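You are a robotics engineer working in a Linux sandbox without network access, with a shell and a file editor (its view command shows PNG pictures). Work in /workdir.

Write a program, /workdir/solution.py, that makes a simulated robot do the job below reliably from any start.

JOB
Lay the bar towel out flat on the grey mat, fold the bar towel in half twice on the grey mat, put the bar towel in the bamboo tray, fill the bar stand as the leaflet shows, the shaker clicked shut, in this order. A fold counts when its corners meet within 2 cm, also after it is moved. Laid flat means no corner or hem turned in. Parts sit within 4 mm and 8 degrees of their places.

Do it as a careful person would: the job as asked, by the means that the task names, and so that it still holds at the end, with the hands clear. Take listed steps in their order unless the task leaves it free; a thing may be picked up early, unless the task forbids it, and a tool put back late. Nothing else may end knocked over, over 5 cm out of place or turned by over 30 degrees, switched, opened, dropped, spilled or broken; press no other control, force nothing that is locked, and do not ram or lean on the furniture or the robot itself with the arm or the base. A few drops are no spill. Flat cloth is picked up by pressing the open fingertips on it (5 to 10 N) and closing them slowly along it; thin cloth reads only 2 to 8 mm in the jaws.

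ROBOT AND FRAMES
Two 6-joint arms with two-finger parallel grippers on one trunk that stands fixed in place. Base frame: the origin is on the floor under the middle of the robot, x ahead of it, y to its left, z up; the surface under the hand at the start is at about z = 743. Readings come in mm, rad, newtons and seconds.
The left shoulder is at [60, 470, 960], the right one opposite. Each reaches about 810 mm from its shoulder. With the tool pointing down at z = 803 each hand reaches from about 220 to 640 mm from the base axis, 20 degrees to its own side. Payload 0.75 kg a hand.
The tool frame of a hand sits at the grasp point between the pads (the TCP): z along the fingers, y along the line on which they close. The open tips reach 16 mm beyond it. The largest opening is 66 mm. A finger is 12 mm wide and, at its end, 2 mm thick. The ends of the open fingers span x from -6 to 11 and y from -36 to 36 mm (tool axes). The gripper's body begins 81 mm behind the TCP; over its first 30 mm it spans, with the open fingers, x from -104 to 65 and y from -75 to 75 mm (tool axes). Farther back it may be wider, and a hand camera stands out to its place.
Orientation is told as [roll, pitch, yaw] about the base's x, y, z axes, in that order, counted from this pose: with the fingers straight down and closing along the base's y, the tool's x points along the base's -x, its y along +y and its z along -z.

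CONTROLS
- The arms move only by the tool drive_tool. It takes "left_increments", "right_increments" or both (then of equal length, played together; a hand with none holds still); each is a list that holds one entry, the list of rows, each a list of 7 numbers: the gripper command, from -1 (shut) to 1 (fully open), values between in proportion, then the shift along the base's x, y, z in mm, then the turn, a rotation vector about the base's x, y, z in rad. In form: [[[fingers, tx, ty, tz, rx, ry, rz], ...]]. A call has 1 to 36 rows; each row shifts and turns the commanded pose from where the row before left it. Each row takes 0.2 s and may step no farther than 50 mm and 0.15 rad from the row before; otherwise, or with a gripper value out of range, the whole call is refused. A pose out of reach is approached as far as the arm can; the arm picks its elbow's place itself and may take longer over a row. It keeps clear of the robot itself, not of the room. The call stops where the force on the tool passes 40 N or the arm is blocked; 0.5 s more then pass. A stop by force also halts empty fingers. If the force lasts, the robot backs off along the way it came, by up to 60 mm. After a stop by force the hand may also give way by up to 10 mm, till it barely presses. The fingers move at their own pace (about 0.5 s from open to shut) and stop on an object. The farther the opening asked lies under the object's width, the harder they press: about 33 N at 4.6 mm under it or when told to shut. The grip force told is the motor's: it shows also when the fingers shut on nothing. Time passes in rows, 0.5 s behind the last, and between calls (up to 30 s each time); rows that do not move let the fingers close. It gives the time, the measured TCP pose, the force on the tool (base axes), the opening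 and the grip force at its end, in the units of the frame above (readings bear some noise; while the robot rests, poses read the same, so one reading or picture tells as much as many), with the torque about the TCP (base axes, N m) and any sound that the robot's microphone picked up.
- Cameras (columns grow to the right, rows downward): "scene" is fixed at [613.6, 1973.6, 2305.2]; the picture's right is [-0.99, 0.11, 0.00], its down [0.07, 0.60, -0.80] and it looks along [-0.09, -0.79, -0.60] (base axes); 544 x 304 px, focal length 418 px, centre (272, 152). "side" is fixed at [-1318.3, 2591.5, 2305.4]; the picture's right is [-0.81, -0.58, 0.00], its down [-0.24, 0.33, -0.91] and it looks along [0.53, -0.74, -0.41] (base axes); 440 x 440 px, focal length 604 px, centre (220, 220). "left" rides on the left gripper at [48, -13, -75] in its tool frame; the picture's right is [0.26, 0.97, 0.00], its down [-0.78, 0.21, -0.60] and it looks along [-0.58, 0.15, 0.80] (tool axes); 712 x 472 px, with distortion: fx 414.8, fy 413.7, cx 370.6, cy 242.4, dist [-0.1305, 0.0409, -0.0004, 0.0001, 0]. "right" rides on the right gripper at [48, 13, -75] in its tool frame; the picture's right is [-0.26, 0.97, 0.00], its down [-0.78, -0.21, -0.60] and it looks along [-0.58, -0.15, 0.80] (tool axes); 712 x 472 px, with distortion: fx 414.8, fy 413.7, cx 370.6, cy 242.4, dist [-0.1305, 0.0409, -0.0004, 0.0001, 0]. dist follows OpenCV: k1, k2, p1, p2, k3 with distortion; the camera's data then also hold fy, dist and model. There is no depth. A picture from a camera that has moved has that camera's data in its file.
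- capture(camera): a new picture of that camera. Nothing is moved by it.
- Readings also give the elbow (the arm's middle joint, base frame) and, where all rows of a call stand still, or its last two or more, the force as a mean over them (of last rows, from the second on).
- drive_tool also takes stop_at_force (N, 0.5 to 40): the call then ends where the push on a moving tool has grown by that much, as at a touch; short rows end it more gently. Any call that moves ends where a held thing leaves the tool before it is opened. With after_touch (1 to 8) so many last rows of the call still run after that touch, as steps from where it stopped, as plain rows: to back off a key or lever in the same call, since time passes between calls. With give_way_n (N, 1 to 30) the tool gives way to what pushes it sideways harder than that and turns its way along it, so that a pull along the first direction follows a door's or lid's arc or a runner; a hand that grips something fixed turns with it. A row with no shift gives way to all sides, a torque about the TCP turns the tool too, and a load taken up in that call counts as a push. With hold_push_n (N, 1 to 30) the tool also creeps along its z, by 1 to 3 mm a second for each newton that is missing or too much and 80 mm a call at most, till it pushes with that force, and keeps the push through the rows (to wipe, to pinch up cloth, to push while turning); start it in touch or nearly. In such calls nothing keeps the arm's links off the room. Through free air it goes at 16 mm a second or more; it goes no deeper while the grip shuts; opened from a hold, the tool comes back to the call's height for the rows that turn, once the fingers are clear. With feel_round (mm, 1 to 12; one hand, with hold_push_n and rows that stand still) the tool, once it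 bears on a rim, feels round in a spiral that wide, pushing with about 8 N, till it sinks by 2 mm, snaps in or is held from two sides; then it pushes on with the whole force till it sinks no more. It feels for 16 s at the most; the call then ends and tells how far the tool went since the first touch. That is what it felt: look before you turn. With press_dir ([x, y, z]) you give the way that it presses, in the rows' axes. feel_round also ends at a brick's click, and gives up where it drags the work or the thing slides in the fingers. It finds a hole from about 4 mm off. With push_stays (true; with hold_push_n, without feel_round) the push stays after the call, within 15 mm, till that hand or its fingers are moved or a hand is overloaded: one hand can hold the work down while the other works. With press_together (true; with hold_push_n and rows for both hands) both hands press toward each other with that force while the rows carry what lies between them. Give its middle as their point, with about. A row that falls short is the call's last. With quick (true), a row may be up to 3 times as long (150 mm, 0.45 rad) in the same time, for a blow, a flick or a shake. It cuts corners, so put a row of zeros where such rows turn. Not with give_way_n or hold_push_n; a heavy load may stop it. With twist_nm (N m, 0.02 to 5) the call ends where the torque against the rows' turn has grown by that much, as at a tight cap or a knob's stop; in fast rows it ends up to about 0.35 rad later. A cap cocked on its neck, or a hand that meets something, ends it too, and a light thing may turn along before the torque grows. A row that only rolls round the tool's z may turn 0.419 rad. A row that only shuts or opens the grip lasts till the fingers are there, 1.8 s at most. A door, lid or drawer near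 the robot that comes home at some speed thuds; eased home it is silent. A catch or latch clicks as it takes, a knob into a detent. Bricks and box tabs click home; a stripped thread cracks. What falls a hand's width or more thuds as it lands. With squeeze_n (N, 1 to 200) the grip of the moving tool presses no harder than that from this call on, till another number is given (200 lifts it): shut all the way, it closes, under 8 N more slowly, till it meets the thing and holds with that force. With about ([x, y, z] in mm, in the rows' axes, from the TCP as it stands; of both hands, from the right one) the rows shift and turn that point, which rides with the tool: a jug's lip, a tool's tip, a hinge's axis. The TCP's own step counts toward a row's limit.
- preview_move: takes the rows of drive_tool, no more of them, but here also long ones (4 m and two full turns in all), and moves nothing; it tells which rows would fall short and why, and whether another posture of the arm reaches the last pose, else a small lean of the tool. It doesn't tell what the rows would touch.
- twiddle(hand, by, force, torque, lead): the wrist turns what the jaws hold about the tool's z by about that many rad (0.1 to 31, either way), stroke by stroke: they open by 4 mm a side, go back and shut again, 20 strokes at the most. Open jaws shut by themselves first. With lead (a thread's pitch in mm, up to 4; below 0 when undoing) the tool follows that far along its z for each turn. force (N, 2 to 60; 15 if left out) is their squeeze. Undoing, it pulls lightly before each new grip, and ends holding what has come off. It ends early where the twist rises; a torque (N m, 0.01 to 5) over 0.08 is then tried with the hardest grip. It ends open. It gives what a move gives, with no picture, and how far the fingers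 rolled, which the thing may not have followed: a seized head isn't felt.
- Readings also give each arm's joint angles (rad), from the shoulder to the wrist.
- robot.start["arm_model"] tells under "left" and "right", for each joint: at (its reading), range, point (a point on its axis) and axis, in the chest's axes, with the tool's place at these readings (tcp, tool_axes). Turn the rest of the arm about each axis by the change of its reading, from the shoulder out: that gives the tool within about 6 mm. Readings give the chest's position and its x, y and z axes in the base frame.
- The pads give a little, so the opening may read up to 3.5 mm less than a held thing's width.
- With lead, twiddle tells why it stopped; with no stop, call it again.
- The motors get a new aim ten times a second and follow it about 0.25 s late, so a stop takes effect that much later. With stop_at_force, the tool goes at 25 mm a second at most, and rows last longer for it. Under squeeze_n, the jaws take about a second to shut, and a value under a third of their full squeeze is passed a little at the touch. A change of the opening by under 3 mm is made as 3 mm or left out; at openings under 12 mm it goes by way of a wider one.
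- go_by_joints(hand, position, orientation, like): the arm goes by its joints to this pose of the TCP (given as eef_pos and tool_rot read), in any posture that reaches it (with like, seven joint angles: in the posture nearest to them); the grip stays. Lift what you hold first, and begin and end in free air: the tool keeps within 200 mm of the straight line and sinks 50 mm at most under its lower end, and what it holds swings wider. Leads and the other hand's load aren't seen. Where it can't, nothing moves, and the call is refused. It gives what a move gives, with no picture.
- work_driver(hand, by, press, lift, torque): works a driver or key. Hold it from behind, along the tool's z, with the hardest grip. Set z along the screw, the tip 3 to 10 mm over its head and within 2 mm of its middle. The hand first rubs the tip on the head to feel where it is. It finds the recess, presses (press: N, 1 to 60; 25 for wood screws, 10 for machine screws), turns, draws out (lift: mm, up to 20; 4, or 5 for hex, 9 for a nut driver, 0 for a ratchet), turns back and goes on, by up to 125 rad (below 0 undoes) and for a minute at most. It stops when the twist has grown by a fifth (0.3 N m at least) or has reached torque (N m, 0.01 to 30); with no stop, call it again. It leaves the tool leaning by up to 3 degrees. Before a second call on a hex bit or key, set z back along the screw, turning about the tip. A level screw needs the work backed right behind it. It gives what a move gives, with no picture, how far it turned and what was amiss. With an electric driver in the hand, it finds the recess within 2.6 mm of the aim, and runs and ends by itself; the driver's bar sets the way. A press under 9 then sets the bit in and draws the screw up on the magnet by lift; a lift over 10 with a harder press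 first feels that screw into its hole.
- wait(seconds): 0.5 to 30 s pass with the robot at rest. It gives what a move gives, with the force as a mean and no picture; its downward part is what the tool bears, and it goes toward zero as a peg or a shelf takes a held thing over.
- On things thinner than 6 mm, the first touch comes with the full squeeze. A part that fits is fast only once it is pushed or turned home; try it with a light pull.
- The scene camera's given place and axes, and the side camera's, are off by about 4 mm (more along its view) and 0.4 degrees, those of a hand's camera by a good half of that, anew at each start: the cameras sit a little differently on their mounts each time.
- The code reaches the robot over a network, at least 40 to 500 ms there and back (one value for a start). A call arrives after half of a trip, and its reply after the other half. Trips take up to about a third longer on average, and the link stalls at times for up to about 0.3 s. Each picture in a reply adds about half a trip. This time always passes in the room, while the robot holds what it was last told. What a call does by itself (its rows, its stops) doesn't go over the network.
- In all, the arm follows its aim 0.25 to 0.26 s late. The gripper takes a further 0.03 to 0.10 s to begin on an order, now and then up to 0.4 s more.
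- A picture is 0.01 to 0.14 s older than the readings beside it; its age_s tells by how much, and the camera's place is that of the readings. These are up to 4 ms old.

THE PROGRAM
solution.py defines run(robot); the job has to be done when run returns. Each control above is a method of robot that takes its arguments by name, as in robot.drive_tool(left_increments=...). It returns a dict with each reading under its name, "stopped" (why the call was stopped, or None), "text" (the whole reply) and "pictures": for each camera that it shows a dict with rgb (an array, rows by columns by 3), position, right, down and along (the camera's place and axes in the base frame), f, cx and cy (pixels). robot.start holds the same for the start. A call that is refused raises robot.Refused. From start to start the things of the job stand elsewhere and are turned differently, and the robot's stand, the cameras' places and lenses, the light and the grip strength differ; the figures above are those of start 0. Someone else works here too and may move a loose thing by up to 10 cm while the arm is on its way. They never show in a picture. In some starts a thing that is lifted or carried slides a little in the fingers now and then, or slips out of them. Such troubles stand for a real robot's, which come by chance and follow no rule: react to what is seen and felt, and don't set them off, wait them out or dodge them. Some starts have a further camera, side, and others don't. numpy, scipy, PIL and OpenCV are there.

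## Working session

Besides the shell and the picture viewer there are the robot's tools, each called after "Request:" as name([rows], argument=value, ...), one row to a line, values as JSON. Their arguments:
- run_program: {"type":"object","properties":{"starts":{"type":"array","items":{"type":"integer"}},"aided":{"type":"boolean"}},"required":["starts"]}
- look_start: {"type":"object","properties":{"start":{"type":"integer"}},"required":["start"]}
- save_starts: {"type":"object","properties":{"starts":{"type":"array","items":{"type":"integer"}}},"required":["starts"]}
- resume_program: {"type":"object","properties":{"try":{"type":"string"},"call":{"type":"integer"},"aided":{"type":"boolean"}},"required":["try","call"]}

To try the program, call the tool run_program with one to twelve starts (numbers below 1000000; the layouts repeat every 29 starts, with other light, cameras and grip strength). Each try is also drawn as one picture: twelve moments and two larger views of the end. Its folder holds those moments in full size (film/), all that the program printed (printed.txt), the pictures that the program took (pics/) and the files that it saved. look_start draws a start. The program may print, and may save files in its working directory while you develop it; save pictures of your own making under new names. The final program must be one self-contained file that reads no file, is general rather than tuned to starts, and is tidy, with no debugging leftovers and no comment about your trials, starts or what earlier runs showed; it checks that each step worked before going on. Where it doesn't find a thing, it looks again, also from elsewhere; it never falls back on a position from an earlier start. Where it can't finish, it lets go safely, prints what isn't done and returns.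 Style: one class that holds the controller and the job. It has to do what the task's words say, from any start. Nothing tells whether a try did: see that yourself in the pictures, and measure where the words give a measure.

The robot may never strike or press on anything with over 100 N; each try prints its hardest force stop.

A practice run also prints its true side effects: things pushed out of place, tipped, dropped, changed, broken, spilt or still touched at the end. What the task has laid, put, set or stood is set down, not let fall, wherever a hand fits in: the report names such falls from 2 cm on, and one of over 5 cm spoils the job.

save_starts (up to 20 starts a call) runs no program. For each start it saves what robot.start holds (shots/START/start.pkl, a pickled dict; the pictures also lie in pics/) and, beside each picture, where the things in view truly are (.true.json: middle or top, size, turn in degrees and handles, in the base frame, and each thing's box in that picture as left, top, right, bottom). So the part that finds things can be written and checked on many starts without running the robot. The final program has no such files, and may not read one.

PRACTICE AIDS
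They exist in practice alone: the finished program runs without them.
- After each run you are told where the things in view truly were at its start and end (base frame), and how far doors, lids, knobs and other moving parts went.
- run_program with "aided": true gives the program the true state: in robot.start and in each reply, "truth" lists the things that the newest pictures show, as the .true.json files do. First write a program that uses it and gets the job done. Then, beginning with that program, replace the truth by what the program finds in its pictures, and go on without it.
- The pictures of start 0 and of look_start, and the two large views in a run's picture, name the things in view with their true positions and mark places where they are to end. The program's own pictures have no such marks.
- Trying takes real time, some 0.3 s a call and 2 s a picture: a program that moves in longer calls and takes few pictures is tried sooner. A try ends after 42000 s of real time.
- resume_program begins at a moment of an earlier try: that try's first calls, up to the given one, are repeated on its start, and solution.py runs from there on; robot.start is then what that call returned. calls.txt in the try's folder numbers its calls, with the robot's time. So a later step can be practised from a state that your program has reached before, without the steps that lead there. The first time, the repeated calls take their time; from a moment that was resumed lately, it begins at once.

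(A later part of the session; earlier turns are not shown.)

Request:
resume_program(try="092_start124", call=173, aided=true)

```text
start 124: the program ran to its end; ended at 398 s after 45 calls; force stops 0; side effects: none; picture: runs/096_start124/film.png
truly, at the start (base frame, mm): bar towel middle [627.0, -422.0, 761.0], its own corners [[629.0, -484.0, 741.0], [732.0, -465.0, 750.0], [615.0, -340.0, 744.0], [592.0, -467.0, 741.0]], 18% lying open; grey mat top [456.0, -30.0, 743.0], turned -90.0 degrees; towel tray top [404.0, -452.0, 746.0], turned -91.0 degrees; bamboo bar stand middle [592.0, 238.0, 755.0], turned -8.0 degrees; gold shaker tin middle [385.0, 305.0, 790.0], turned -3.0 degrees; gold jigger middle [288.0, 280.0, 777.0], turned 5.0 degrees; small bitters bottle middle [445.0, 404.0, 785.0], turned -172.0 degrees; wooden muddler middle [355.0, 376.0, 802.0], turned -86.0 degrees; gold strainer dome middle [325.0, 478.0, 764.0], turned 13.0 degrees; gold shaker cap middle [478.0, 338.0, 751.0], turned 125.0 degrees
truly, at the end (base frame, mm): bar towel middle [440.0, -22.0, 748.0], its own corners [[334.0, -207.0, 746.0], [563.0, -196.0, 744.0], [537.0, 168.0, 751.0], [315.0, 153.0, 745.0]], 79% lying open; grey mat top [456.0, -30.0, 743.0], turned -90.0 degrees; towel tray top [404.0, -452.0, 746.0], turned -91.0 degrees; bamboo bar stand middle [592.0, 238.0, 755.0], turned -8.0 degrees; gold shaker tin middle [385.0, 305.0, 790.0], turned -3.0 degrees; gold jigger middle [288.0, 280.0, 777.0], turned 5.0 degrees; small bitters bottle middle [445.0, 404.0, 785.0], turned -172.0 degrees; wooden muddler middle [355.0, 376.0, 802.0], turned -86.0 degrees; gold strainer dome middle [325.0, 478.0, 764.0], turned 13.0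 degrees; gold shaker cap middle [478.0, 338.0, 751.0], turned 125.0 degrees; bamboo tray middle [404.0, -452.0, 751.0], turned -91.0 degrees; leaflet middle [822.0, 319.0, 873.0], turned -90.0 degrees
```

```bash
cd /workdir; cat runs/096_start124/out.txt | sed -E 's/\.([] ])/\1/g; s/[][]//g; s/ +/ /g; s/ (off|width|short)/|/g' | sort -s -k2,2
```

```text
180 A 0| 4 1| 274 274| 31 34 2.3, 1.9 STOP
205 A -1| 1 4| 242 228| 35 30 3.4, 3.8 
189 B -3| 0 -2| 245 245| 10 19 2.3, 2.3 STOP
214 B 3| 6 -2| 224 219| 14 16 2.3, 3.8 STOP
197 C 2| 1 -0| 246 250| 16 44 2.7, 4.2 
215 MARK end t 397.3
```

```bash
cd /workdir && wc -l src/*.py && cat src/40_towel.py
```

```text
    86 src/00_head.py
   262 src/05_funcs.py
   256 src/10_arm.py
   179 src/20_calib.py
   217 src/30_cloth_vision.py
   436 src/40_towel.py
   213 src/50_bar_vision.py
   286 src/60_bar.py
    25 src/90_main.py
  1960 total

    # ------------------------------------------------------------------ handling cloth

    def ground(self, point):
        """Height of cloth that lies at a place."""
        if (np.abs((point - self.tray[0]) @ self.tray[1])[:2] < TRAY_HALF).all():
            return TRAY_Z + 4
        return CLOTH_Z if (np.abs(point - self.mat)[:2] < MAT_HALF + 10).all() else TABLE_Z + 1

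    def first_clear(self, hand, choices, rises, opening=FULL_OPENING):
        """The first of several lists of poses that is in reach, also some way up and down, and has room."""
        shape = np.r_[hand_shape(opening), TIP + np.outer(np.linspace(-0.5, 0.5, 15), [0, opening, 0])]
        best, most = None, -np.inf
        for poses in choices:
            if all(self.in_reach(hand, pose, rises) for pose in poses):
                room = min(self.room(placed(pose, shape)) for pose in poses)
                if room > 12:
                    return poses
                if room > most + 1:
                    best, most = poses, room
        if most < 0:
            raise Trouble(f"the {hand} hand cannot get at the towel")
        return best

    def touch_pose(self, hand, point, heading, opening=PLEAT):
        """Both fingertips level at a point, closing across heading or nearly so."""
        choices = sorted((2 * abs(skew) + 0.7 * abs(lean) + 1.5 * back, heading + skew + np.pi * back, lean)
                         for skew in np.linspace(-0.6, 0.6, 7) for lean in np.linspace(-0.5, 0.7, 25) for back in (0, 1))
        return self.first_clear(hand, ([(point - attitude(way, lean) @ lowest_tip(lean), attitude(way, lean))]
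                                       for _, way, lean in choices), (-10, 70), opening)[0]

    def facing(self, hand, tip, roll=0.0):
        """A pose that faces the other hand with the fingertips at a point, tipped as far as need be."""
        axis = unit([-SIDE[hand], -np.clip((tip[2] - CLOTH_Z - 20) / 40, 0, 2), 0])
        rotations = [turn(tilt * axis) @ turn([0, -roll, 0]) @ attitude(-SIDE[hand] * np.pi / 2, 0.1)
                     for tilt in sorted(np.arange(-0.4, 1.5, 0.05), key=abs)]
        return self.first_clear(hand, [[(tip - rotation @ TIP, rotation)] for rotation in rotations], (-5, 12))[0]

    def pair(self, middle, half, roll=0.0):
        return {hand: self.facing(hand, middle + [0, SIDE[hand] * half, 0], roll) for hand in HANDS}

    def span(self):
        return norm(self.tip("left") - self.tip("right"))

    def has_cloth(self, hand):
        return self.opening[hand] == 0 and self.gap(hand) >= CLOTH_GAP

    def check_hold(self, hands):
        if self.now["stopped"]:
            self.set_fingers(hands, 0, 1)
        for hand in hands:
            if not self.has_cloth(hand):
                raise Trouble(f"the towel is not in the {hand} hand")

    def come_down(self, goals, opening):
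        """Bring the fingertips from above to just over the cloth."""
        self.opening.update({hand: opening for hand in goals})
        self.swing({hand: raised(pose, 70) for hand, pose in goals.items()})
        for rise in (14, 4):
            self.glide({hand: [raised(pose, rise)] for hand, pose in goals.items()}, 30)

    def rise(self, hands, height):
        """Raise hands, and more if their command lay so deep under what they pressed on that they stayed there."""
        before, count = {hand: self.tip(hand)[2] for hand in hands}, int(height / 20) + 1
        for _ in range(3):
            self.drive(dict.fromkeys(hands, np.tile([0, 0, height / count, 0, 0, 0], (count, 1))))
            hands = [hand for hand in hands if self.tip(hand)[2] < before[hand] + 4]
< truncated lines 139-259 >
...e:
                depth, opening = 42 if fresh and corner["score"] < FLAT_CORNER else 30, FULL_OPENING
            point = corner["point"] + depth * corner["inward"]
            try:
                pose = self.touch_pose("right", at_height(point, self.ground(point)), bearing(corner["inward"]), opening)
            except Trouble:
                continue
            self.say('any corner', corner.get('score'), depth, corner["point"] - self.mat)  #DBG
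            self.pinch({"right": pose}, opening)
            self.check_hold(["right"])
            self.folded = False
            return
        raise Trouble("the towel is out of reach")

    def trail(self, hand, twist=0.0, farther=0.0):
        """Let the towel hang from one hand, then draw it over the mat so that its far end lies stretched out."""
        x, first = self.towel_place()[0] - 35, -SIDE[hand] * 125
        last = 110 if hand == "left" else -335
        position = self.pose(hand)[0]
        rotation = attitude(SIDE[hand] * (twist - np.pi / 2))
        self.swing({hand: self.aloft(hand, [min(position[0], 540), position[1], 1130], rotation, 25)})
        for point, step in (([x, first, 1200], 45), ([x, first + 0.72 * (last - first), 880], 30),
                            ([x, last - farther, 845 + farther], 25)):
            places = np.linspace(self.pose(hand)[0], point, 4)[1:]
            self.glide({hand: [self.aloft(hand, place, rotation, 25) for place in places]}, step)

    def hold_diagonal(self):
        """Trail the towel by a corner, and take the corner at its far end with the left hand.

        Tells whether the flap with that corner's long hem will hang on the far side (1) or on the near one (-1).
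        """
        self.take_any_corner(self.find_towel())
        for twist, farther, least in ((0.1, 0, 80), (1.3, 30, 80), (0.7, 30, 75), (2.0, 30, 55)):
            self.trail("right", twist, farther)
            self.check_hold(["right"])
            held = self.tip("right")
            view = self.see_towel(self.look_at("left", at_height(held + [0, 310, 0], CLOTH_Z), -1.4))
            end = max(view["corners"], key=lambda c: c["point"][1] + 25 * c["score"], default={"point": held, "score": 0})
            self.say('end len', norm(end["point"] - held), 'score', end.get('score'), 'long' in end and self.open_length(view, end)); self.tw()  #DBG
            is_open = end["score"] > FLAT_CORNER - 0.1 and self.open_length(view, end) >= least
            if norm(end["point"] - held) < (1.61 if is_open else 1.42) * norm(TOWEL_HALF):
                break
            if is_open and self.take_corner("left", end):
                line = at_height(held - end["point"], 0)
                stripes = np.array([self.stripe_direction(view, end["point"] + part * line, 30) for part in (0.15, 0.45, 0.6)])
                return 1 if np.sin(2 * (bearing(stripes.T) - bearing(line))).sum() > 0 else -1
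            self.swing({"left": self.resting_pose("left")})
        raise Trouble("the trailing towel does not end in an open corner")

    def hold_long_hem(self, way):
        """Lay the towel down doubled along its diagonal; the right hand then changes over to the upper flap's corner."""
        place = np.array([400, min(self.mat[1] - 40, -50), CLOTH_Z])
        half = self.tauten(place + 310 * UP, 186)
        wipes = ((70, 240), (-50, 120), (-130, 110), (-140, 280), (-140, 230), (20, 70), (120, 32))
        self.carry([self.pair(place + [-way * x, 0, z], half) for x, z in wipes])
        self.let_go(["right"])
        held = at_height(self.tip("left"), CLOTH_Z)
        view = self.see_towel(self.look_at("right", held + [way * 150, -270, 0], 1.3, 400))

        def merit(corner):
            hem = held - corner["point"]
            stripes = self.stripe_direction(view, corner["point"] + 0.55 * hem + 25 * corner["short"], 35)
            covered = abs(stripes @ corner["long"]) < 0.85
            return corner["score"] + unit(hem) @ corner["long"] / 2 - abs(norm(hem) - 2 * TOWEL_HALF[1] + 25) / 50 - 2 * covered

        self.say('flap', way, np.array([merit(c) for c in view["corners"]])); self.tw(); self.mark('W')  #DBG
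        corner = max(view["corners"], key=merit, default=None)
        if corner is None or merit(corner) <= 0 or not self.take_corner("right", corner):
            raise Trouble("the corner of the towel's upper flap does not lie open")

    def towel_place(self):
        """Where the flat towel's middle belongs: on the mat, toward where the arms reach best and away from the bar."""
        best = [414, min([-25] + [foot[1] - 280 for foot in self.parts.values()])]
        return at_height(np.clip(best, self.mat[:2] - 18, self.mat[:2] + 14), CLOTH_Z)

    def lay_out(self):
        """Let the towel hang from a long hem and draw it onto the mat, toward the robot."""
        left, right = (self.inset[hand] for hand in HANDS)
        place = self.towel_place() + [0, (right - left) / 2, 0]
        half = self.tauten(place + [40, 0, 320], TOWEL_HALF[1] - (left + right) / 2 - 1)
        far = min(230, 665 - place[0])
        stations = ((far, 305, 0, 0), (far - 10, 265, 0, 0), (55, 160, 1, 0.1), (-45, 77, 3, 0.2), (-108, 30, 4, 0.15), (-136, 8, 4, 0.1))
        self.carry([self.pair(place + [x, 0, z], half + stretch, roll) for x, z, stretch, roll in stations], 22)
        self.say('down', self.span(), self.tip('left') - place, self.tip('right') - place, self.force('left'), self.force('right'))  #DBG
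        self.let_go(HANDS)

    def take_hem(self, towel, hems):
        """Take the laid towel by the long hem whose corners lie better, past whatever is turned in at its ends."""
        def merit(way):
            lack = max(2 * TOWEL_HALF[1] - norm(hems[way]["left"]["point"] - hems[way]["right"]["point"]), 10)
            return sum(np.clip(corner["score"], 0.2, 0.72) for corner in hems[way].values()) - lack / 100

        for way in sorted((1, -1), key=merit, reverse=True):
            try:
                for hand in HANDS:
                    self.inset[hand] = HEM_INSET + (36 if hems[way][hand]["score"] < FLAT_CORNER - 0.1 else 0)
                    self.say('hem', way, hand, self.inset[hand])  #DBG
                    self.take_side(hand, towel, (way, SIDE[hand]), 1, self.inset[hand], HEM_BITE, 2.0, HEM_BITE + 11)
                return
            except Trouble as trouble:
                self.say('Trouble:', trouble)  #DBG
                self.leave_towel()
        raise Trouble("the hands do not get hold of a long hem")

    def spread_towel(self):
        """Lay the towel out flat on the mat, however it lies now. Tells how it and its corners lie then."""
        lays = 0
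        for attempt in range(SPREAD_TRIES + 1):
            towel = self.survey_mat()
            hems = self.inspect_hems(towel) if towel and len(towel["points"]) > 2.4 * TOWEL_HALF.prod() else None
            if hems and self.lies_flat(towel, hems, min(12 + attempt, 17)):
                self.mark('flat')  #DBG
                return towel, hems
            if attempt == SPREAD_TRIES:
                break
            lays = lays + 1 if hems and lays < 5 else 0
            try:
                if lays:
                    self.take_hem(towel, hems)
                else:
                    self.hold_long_hem(self.hold_diagonal())
                self.lay_out()
                self.mark('laid')  #DBG
            except Trouble as trouble:
                self.say('Trouble:', trouble)  #DBG
                lays += 2
                self.leave_towel()
        raise Trouble("the towel does not lie flat")

    # ------------------------------------------------------------------ folding

    def fold_lengthwise(self, towel, hems):
        """Lift the flat towel by both ends of its middle line, so that its halves fall together, and lay it down.

        The right hand keeps its hold.
        """
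        (across, along, _), left, right = towel["axes"].T, TOWEL_HALF[1] - 18, 27 - TOWEL_HALF[1]
        middle = {hand: towel["middle"] + np.clip((corner["point"] - towel["middle"]) @ across - TOWEL_HALF[0], -7, 0) * across
                  for hand, corner in hems[1].items()}
        self.margins = self.stripe_margins(hems)
        self.say('margins', self.margins, [(m - towel["middle"]) @ across for m in middle.values()])  #DBG
        self.folded = True
        self.pinch({"left": self.touch_pose("left", middle["left"] + left * along, bearing(-along)),
                    "right": slanted(middle["right"] + right * along - 2 * across + 3 * UP, 0.65, np.pi / 2)})
        place = at_height([max(self.mat[0] - 38, 405), self.towel_place()[1]], CLOTH_Z)
        self.carry([{"left": self.facing("left", place + [x, left, z]), "right": slanted(place + [x, right, z + 3], 0.65, np.pi / 2)}
                    for x, z in ((10, 170), (105, 150), (40, 105), (-20, 55), (-70, 20), (-100, 6))], 20)
        self.let_go(["left"])
        self.mark('f1'); self.look('right'); self.tw()  #DBG

    def slant(self, hand, tip, roll, spin=0.0, lean=0.0, yaw=0.0):
        """A slanted pose, with the fingers swung farther away from the shoulder if it takes that."""
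        return self.first_clear(hand, ([slanted(tip, roll - SIDE[hand] * more, spin, lean + ahead, yaw)]
                                       for more in np.arange(0.0, 1.5, 0.05) for ahead in (0.0, 0.1, 0.2)), (-8, 10))[0]

    def slide_to_middle(self):
        """Raise the strip's right end; while the left hand holds its back, the right one slides down to its middle."""
        low, yaw = at_height(self.tip("right"), MAT_Z), 0.3
        along = compass(yaw + np.pi / 2)
        self.carry([{"right": slanted(low + rise, 0.65, np.pi / 2, 0, part * yaw)}
                    for rise, part in (([15, 3, 46], 0.3), ([91, 23, 105], 1))], 15)
        high = self.tip("right")
        away, *grips = (self.slant("left", high + y * along + z * UP, -0.9, np.pi / 2, 0, yaw / 2)
                        for y, z in ((70, 55), (29, -3), (26, -14), (26, -25)))
        self.opening["left"] = 48
        self.swing({"left": away})
        for grip in grips:
            self.set_fingers(["left"], 48, 2)
            self.glide({"left": [grip]}, 12)
            self.set_fingers(["left"], 0, 5)
            if self.gap("left") > 1:
                break
        self.check_hold(["left"])
        self.look('right'); self.say('beside', self.gap('left'), self.tip('left') - high); self.tw()  #DBG
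        self.set_fingers(["right"], 36, 2)
        self.glide({"right": [slanted(high - 8 * along + [3, 0, -69], 0.9, np.pi / 2, 0, yaw)]}, 10)
        self.look('right'); self.say('slid', self.tip('right') - high); self.tw()  #DBG
        self.set_fingers(["right"], 0, 5)
        self.set_fingers(["left"], 30, 2)
        self.drive({"left": np.tile(np.r_[10 * along + 16 * UP, 0, 0, 0], (4, 1))})
        self.carry([{"right": slanted(low + place, 0.8, spin)} for place, spin in (([81, 2, 24], 0.9), ([75, -3, 8], 0.7))], 15)

    def square_grip(self):
        """Let the strip's end rest on the lower finger, turn the right hand square to it and grip again."""
        tip = at_height(self.tip("right"), MAT_Z + 7)
        parts, openings = np.r_[0, 0, 0, np.linspace(0, 1, 7), [1] * 7], np.r_[8, 16, 24, [30] * 7, 24, 18, 12, 6, 0, 0, 0]
        track = [self.joints("right")]
        for part, opening in zip(parts, openings):
            track.append(self.reach("right", slanted(tip, 0.8, 0.7 * (1 - part), STRIP_LEAN * part, 0, opening), track[-1]))
            if track[-1] is None:
                raise Trouble("the right hand cannot turn at the towel's end")
        self.follow({"right": track[1:]}, openings={"right": openings})
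        self.check_hold(["right"])

    def lead_edge(self, stations, lean=0.0, yaw=0.0, step=20.0):
        self.carry([{"right": self.slant("right", tip, roll, 0, lean, yaw)} for tip, roll in stations], step)

    def fold_across(self):
        """Draw the strip by its right end well into that hand's reach, and turn the end over onto the other."""
        tip = self.tip("right")
        corner, axes = self.survey_strip(tip + [0, 60, 0], 280)
        across, along, _ = (corner - tip) @ axes
        bite = 2 * TOWEL_HALF[1] - along
        self.say('held', across, bite, self.gap('right')); self.look('right'); self.tw()  #DBG
        start = at_height([tip[0] + 15, self.mat[1] - MAT_HALF[1] + 42 - TOWEL_HALF[1] + bite], CLOTH_Z + 70)
        self.lead_edge([(at_height(tip - [0, 15, 0], start[2]), 0.7), (start, 0.7)], STRIP_LEAN)
        corner, axes = self.survey_strip(start + [0, along - 150, 0], 150)
        end = corner - axes @ [across - 3.5, 25 + 0.4 * bite, 0]
        self.say('left end', end - self.mat, bearing(axes[:, 0])); self.tw()  #DBG
        arc = ((0.12, 90), (0.35, 120), (0.6, 110), (0.85, 65), (0.97, 30), (1, 16))
        self.lead_edge([(at_height(start + part * (end - start), CLOTH_Z + z), 0.55 - 1.1 * part) for part, z in arc],
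                       STRIP_LEAN, bearing(axes[:, 0]))
        self.say('flipped', self.tip('right') - end, self.gap('right')); self.look('right'); self.tw()  #DBG
        self.set_fingers(["right"], 18, 2)
        self.glide({"right": [self.slant("right", end + [0, y, z], -0.5, 0, STRIP_LEAN)
                              for y, z in ((15, 24), (35, 45), (35, 90))]}, 12)
        self.mark('f2')  #DBG
        return self.check_folds(self.survey_mat())

    def draw_into_tray(self, towel):
        """Take the folded towel by its back and draw it over the rim, with its open end trailing."""
        self.swing({"left": self.resting_pose("left")})
        self.find_tray()
        self.take_side("right", towel, (-1, -1), 0, STRIP_MIDDLE, BACK_BITE, BACK_THICK, BACK_BITE + 19, BACK_NUDGE)
        self.tw()  #DBG
        tips = placed(self.tray, np.array([[0, 90, 70], [0, -35, 45], [0, -70, 12]]))
        self.lead_edge([(tip, BACK_ROLL) for tip in (at_height(self.tip("right") - [0, 5, 0], tips[0, 2]), *tips)],
                       0, bearing(self.tray[1][:, 0]), 15)
        self.drive({"right": np.tile([0, -3, 1, 0, 0, 0], (4, 1))}, {"right": [12, 20, 28, 36]})
        self.rise(["right"], 60)
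        self.mark('tray')  #DBG
        self.find_tray()
        towel = self.check_folds(self.survey_tray())
        if (np.abs((towel["points"] - self.tray[0]) @ self.tray[1])[:, :2] > TRAY_HALF + 4).any():
            raise Trouble("the towel lies on the tray's rim")

    def put_towel_away(self):
        """Spread the towel, fold it twice and put it in the tray; if a step fails, begin anew."""
        for _ in range(TOWEL_TRIES):
            try:
                self.fold_lengthwise(*self.spread_towel())
                self.slide_to_middle()
                self.square_grip()
                return self.draw_into_tray(self.fold_across())
            except Trouble as trouble:
                self.say('Trouble (towel):', trouble)  #DBG
                reason = trouble
                self.leave_towel()
        raise reason
```

```bash
cd /workdir && sed -n 66,195p src/40_towel.py; cat dev/pin1.py; cat dev/variants.txt | tail -12
```

```text
            self.drive(dict.fromkeys(hands, np.tile([0, 0, height / count, 0, 0, 0], (count, 1))))
            hands = [hand for hand in hands if self.tip(hand)[2] < before[hand] + 4]
            if not hands:
                return

    def close_on_cloth(self, steps, openings):
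        """Press the fingertips down, close them slowly along the cloth and lift it a little."""
        if self.drive(steps, dict.fromkeys(steps, openings), **pressing(PINCH_FORCE)):
            self.set_fingers(steps, 0, 3)
        self.rise(steps, 30)
        self.say('pinch', {h: self.gap(h) for h in steps})  #DBG

    def pinch(self, goals, opening=PLEAT):
        """Gather a pleat of the uppermost layer."""
        self.come_down(goals, opening)
        ramp = np.r_[[opening] * 4, np.arange(opening - 10, 2, -10), 0, 0]
        self.close_on_cloth(dict.fromkeys(goals, np.zeros((len(ramp), 6))), ramp)

    def take_edge(self, hand, point, along, inward, thickness, opening, nudge=0.0):
        """Grip cloth by an edge: one finger holds it down at a point, while the other closes in and scrapes it up.

        A nudge inward first makes the back of a fold rear up. Tells whether the hand has all layers.
        """
        openings = slow_closing(opening)
        choices = sorted((abs(lean) + 4 * abs(skew), skew, lean)
                         for skew in np.linspace(-0.3, 0.3, 5) for lean in np.linspace(-0.5, 0.9, 29))
        path = self.first_clear(hand, (
            [edge_pose(point, turn(skew * UP) @ inward, attitude(bearing(along) + skew, lean), thickness, width)
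             for width in openings] for _, skew, lean in choices), (-10, 70), opening - 10)
        self.come_down({hand: path[0]}, opening)
        rows = increments(path)
        if nudge:
            rows = np.r_[rows[:5], np.tile(np.r_[nudge / 3 * inward, 0, 0, 0], (3, 1)), rows[4:]]
            openings = np.r_[[opening] * 4, openings]
        self.close_on_cloth({hand: rows}, openings[1:])
        if self.gap(hand) > 0.22 * thickness:
            return True
        self.let_go([hand])
        return False

    def carry(self, stations, step=30.0):
        """Lead the hands that hold the towel through a list of poses by hand."""
        stopped = self.glide({hand: [poses[hand] for poses in stations] for hand in stations[0]}, step)
        self.check_hold(stations[0])
        if stopped:
            raise Trouble("the hands were stopped while they carried the towel")

    def tauten(self, middle, half):
        """Lift the towel to a place and part the hands, but not against taut cloth. Tells half of their distance."""
        self.carry([self.pair(middle, min(self.span() / 2, half) - 12)])
        stopped = self.glide({hand: [pose] for hand, pose in self.pair(middle, half).items()}, stop_at_force=18)
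        self.check_hold(HANDS)
        self.say('taut', self.span(), 2 * half, bool(stopped), self.force('left'), self.force('right'))  #DBG
        return min(half, self.span() / 2 + (0 if stopped else 4))

    def let_go(self, hands):
        """Open the fingers, but wide only once they have left the cloth."""
        if self.has_cloth("right"):
            self.last_grip = at_height(self.tip("right"), CLOTH_Z)
        self.set_fingers(hands, 20, 2)
        rows = np.tile([0, 0, 14, 0, 0, 0], (5, 1))
        self.drive(dict.fromkeys(hands, rows), dict.fromkeys(hands, [20, 20, 24, 45, FULL_OPENING]))

    def leave_towel(self):
        """Lower the towel onto the table if a hand still has it, let go, and bring both hands to rest."""
        holding = list(filter(self.has_cloth, HANDS))
        for hand in sorted(HANDS, key=lambda hand: hand in holding):
            if hand in holding[-1:]:
                with suppress(Trouble):
                    if self.tip(hand)[2] > CLOTH_Z + 130:
                        self.trail(hand)
                    position, rotation = self.pose(hand)
                    self.glide({hand: [self.aloft(hand, at_height(position, min(position[2], TRAY_RIM_Z + 30)), rotation)]})
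            if self.opening[hand] < FULL_OPENING or self.tip(hand)[2] < CLOTH_Z + 50:
                self.let_go([hand])
            self.swing({hand: self.resting_pose(hand)})

    # ------------------------------------------------------------------ spreading the towel

    def take_corner(self, hand, corner):
        """Take a flat corner by the edge of its long hem, which leaves no pleat. Tells whether the hand has it."""
        self.inset[hand] = HEM_INSET
        with suppress(Trouble):
            for _ in range(3):
                corner = self.inspect_corner(hand, corner["point"])
                self.say('take', hand, round(corner['score'], 2))  #DBG
                if corner["score"] < FLAT_CORNER - 0.1:
                    break
                point = corner["point"] + HEM_INSET * corner["long"] + HEM_BITE * corner["short"]
                if self.take_edge(hand, point, corner["long"], corner["short"], 2.0, HEM_BITE + 11):
                    return True
        return False

    def take_side(self, hand, towel, corner, axis, inset, bite, *grip):
        """Take the lying towel by a side that runs along one of its axes, at some distance from a corner (two signs)."""
        sides = -towel["axes"].T[:2] * np.array(corner)[:, None]
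        along, inward = sides[axis], sides[1 - axis]
        for _ in range(3):
            edge = self.find_edge(hand, towel["middle"] - towel["size"] / 2 @ sides, along, inward, inset)
            if self.take_edge(hand, edge + bite * inward, along, inward, *grip):
                return
        raise Trouble(f"the {hand} hand does not get hold of the towel")

    def take_any_corner(self, view):
        """Pick the towel up with the right hand by what looks most like a corner; after a vain try, by its far end.

        Where several corners may lie on each other, both fingers come down on the uppermost one.
        """
        fresh = self.folded or self.last_grip is None
        origin, scale = (view["middle"], 400) if fresh else (self.last_grip, 30)
        if self.folded:
            origin, scale = view["middle"] - [70, 90, 0], 100

        def merit(corner):
            return corner["score"] + norm(corner["point"] - origin) / scale + self.dice.uniform(0, 0.1)

        self.swing({"left": self.resting_pose("left")})
        middle = {"point": view["middle"], "inward": -compass(self.outward("right", view["middle"])), "score": 1}
        for corner in sorted(view["corners"], key=merit, reverse=True) + [middle]:
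            run, aside, _ = ((view["outline"] - corner["point"]) @ turn(bearing(corner["point"] - origin) * UP)).T
            if self.folded or not fresh and np.ptp(aside[run > -15]) > 55:
                depth, opening = 46, 48
            else:
                depth, opening = 42 if fresh and corner["score"] < FLAT_CORNER else 30, FULL_OPENING
            point = corner["point"] + depth * corner["inward"]
            try:
                pose = self.touch_pose("right", at_height(point, self.ground(point)), bearing(corner["inward"]), opening)
            except Trouble:
                continue
            self.say('any corner', corner.get('score'), depth, corner["point"] - self.mat)  #DBG
import sys; sys.path.insert(0,'/workdir/dev')
from ex import *
V=eval(open('/workdir/dev/variants.txt').read())
def main(b):
    b.look('left'); C0=b.corners()
    for ramp in V[runno()]:
        s=b.drive(dict.fromkeys(HANDS,np.zeros((len(ramp),6))),dict.fromkeys(HANDS,np.array(ramp,float)),**pressing(PINCH_FORCE)); b.look('left'); b.look('right')
        b.say(ramp,b.tip('left')-b.mat,b.tip('right')-b.mat,b.gap('left'),b.gap('right'),np.round(b.corners()-C0).astype(int).tolist(),b.truth['bar towel']['top_z'],b.now['time'],s)
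run=go(main,'/workdir/runs/092_start124/state_170_flat.pkl')
{96:{'A':([52]*4+[42,32,22,12,0,0],5.5),'B':([45]*4+[38,30,22,12,0,0],5.5),'C':([50]*4+[46,42,37,32,27,22,17,12,6,0,0],5.5)}}
```

```bash
cd /workdir && cat src/00_head.py src/90_main.py; cat dev/full.py
```

```text
"""Fold the bar towel into its tray, then fill the bar stand as the leaflet shows.

Lengths are in mm and angles in rad. A pose is a pair (position, rotation matrix) in the base frame.
"""
from contextlib import suppress

import cv2
import numpy as np
from scipy import ndimage
from scipy.optimize import least_squares
from scipy.spatial.transform import Rotation

HANDS = ("left", "right")
SIDE = {"left": 1, "right": -1}
OTHER = {"left": "right", "right": "left"}
UP = np.array([0.0, 0.0, 1.0])
FINGERS_DOWN = np.diag([-1.0, 1.0, -1.0])

JOINTS = [0, 1, 3, 4, 5, 6]
# How far each joint trails its command: by friction, and for each N m of load by more friction and by yielding.
JOINT_PLAY = np.array([2.7, 7.0, 2.0, 2.6, 4.2, 2.4]) * 1e-3
LOAD_PLAY = 1.8e-3
JOINT_GIVE = np.array([8.0, 4.5, 5.5, 12.0, 12.0, 0.0]) * 1e-3
# Expected size of an arm's errors: joint zeros, bending per N m of its own weight, shift of its foot.
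ARM_ERROR = np.r_[np.radians([1, 1, 1, 3, 3, 3]), np.radians([0.01, 0.1, 0.2, 0.3, 0.6, 0.3]), 6, 3, 2]
# The front and the top of the beam that bears the arms.
BEAM_X, BEAM_Z = 170.0, 850.0

FULL_OPENING = 66.0
TIP = np.array([3.5, 0.0, 15.7])
PAD = np.array([3.0, 0.0, 8.0])
# Straight edges of a finger in the tool frame; y counts outward from the pad.
FINGER_EDGES = np.array([[[7.0, 0.0, 15.65], [0.0, 0.0, 15.69]],
                         [[-2.91, 0.32, 12.0], [-12.57, 2.97, -15.0]],
                         [[8.78, 3.97, 12.0], [13.31, 13.18, -10.0]]])

TABLE_Z = 740.0
MAT_Z = 743.0
MAT_HALF = np.array([170.0, 220.0])
CLOTH_Z = MAT_Z + 1
TRAY_Z = 746.0
TRAY_RIM_Z = 762.0
TRAY_HALF = np.array([101.5, 126.5])
CHART_ORIGIN = np.array([160.0, -720.0, 0.0])
CHART_SIZE = (720, 1400)

TOWEL_HALF = np.array([137.0, 187.0])
# How far the outermost stripes lie from the two long hems.
STRIPE_MARGINS = (15.3, 23.3)
STRIPE_PITCH = 58.85
SPREAD_TRIES = 16
TOWEL_TRIES = 4
PINCH_FORCE = 5.5
FLAT_CORNER = 0.55
HEM_INSET = 16.0
HEM_BITE = 26.0
CLOTH_GAP = 0.25
PLEAT = 52.0
STRIP_LEAN = 0.25
STRIP_MIDDLE = 68.0
BACK_BITE = 22.0
BACK_THICK = 14.0
BACK_NUDGE = 12.0
BACK_ROLL = -0.3
EDGE_ROLL = 0.35

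# Outlines of the round bar parts: pairs of height and radius, from the foot up.
PROFILES = {name: np.array(profile, float) for name, profile in {
    "tin": [(0, 24.5), (75, 27.6), (100, 27.7)],
    "dome": [(0, 26.5), (7.9, 26.5), (8, 28.8), (18, 28.8), (26, 26), (32, 20), (36, 12.6), (48.5, 12)],
    "cap": [(0, 16.8), (20, 16.8), (23, 14.8)],
    "jigger": [(0, 17.5), (35, 9), (39, 9), (74, 17.2)],
    "bottle": [(0, 14), (3, 15.4), (55, 15.5), (67, 7.5), (72.9, 7.5), (73, 9.3), (90, 9.3)],
    "muddler": [(0, 12.5), (30, 13), (72, 8), (84, 8), (107, 11), (114, 11), (123, 8.6), (125, 5)]}.items()}
# The stand's holes: distance along it from its middle, and radius.
HOLES = {"tin": (-74.7, 27.1), "jigger": (-8.2, 19.6), "bottle": (43.9, 17.2), "muddler": (89.3, 14.6)}
STAND_HALF = np.array([110.0, 40.0])
STAND_Z = 770.0
OVER_BAR_Z = 940.0
BAR_TRIES = 12
GOOD_FIT = 0.5
TOUCH_FORCE = 6.0
LABEL_DEGREES = 125
# For each part, in the leaflet's order: the height at which it is gripped, and how deep it sinks into its seat.
GRIPS = {"tin": (94, 22), "dome": (46.5, 8), "cap": (16, 13.5), "jigger": (69, 22), "bottle": (81, 22), "muddler": (111, 22)}
SITS_ON = {"dome": "tin", "cap": "dome"}

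    # ------------------------------------------------------------------ the job

    def clear_hands(self):
        self.set_fingers(HANDS, FULL_OPENING, 3)
        self.clear_hand()
        self.swing({hand: self.resting_pose(hand) for hand in HANDS})

    def work(self):
        undone = {"the towel is not folded and in the tray": self.put_towel_away,
                  "the bar stand is not filled": self.fill_stand}
        try:
            self.calibrate()
            self.survey_bar()
            self.find_tray()
            for message, step in list(undone.items()):
                step()
                del undone[message]
        except (Trouble, self.robot.Refused) as trouble:
            print(f"Not done: {', and '.join(undone)}, because {trouble}.")
        self.clear_hands()


def run(robot):
    Bartender(robot).work()
import sys; sys.path.insert(0,'/workdir/dev')
from ex import *
import job
job.TOWEL_TRIES=3; job.SPREAD_TRIES=10
def main(b):
    b.calibrate(); b.say(b.survey_bar()); b.find_tray(); b.mark('cal')
    try: b.put_towel_away(); b.say('DONE')
    except Trouble as e: b.say('TOWEL FAILED',e)
    b.mark('bar'); b.fill_stand(); b.say('BAR DONE'); b.clear_hands()
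run=go(main)
```

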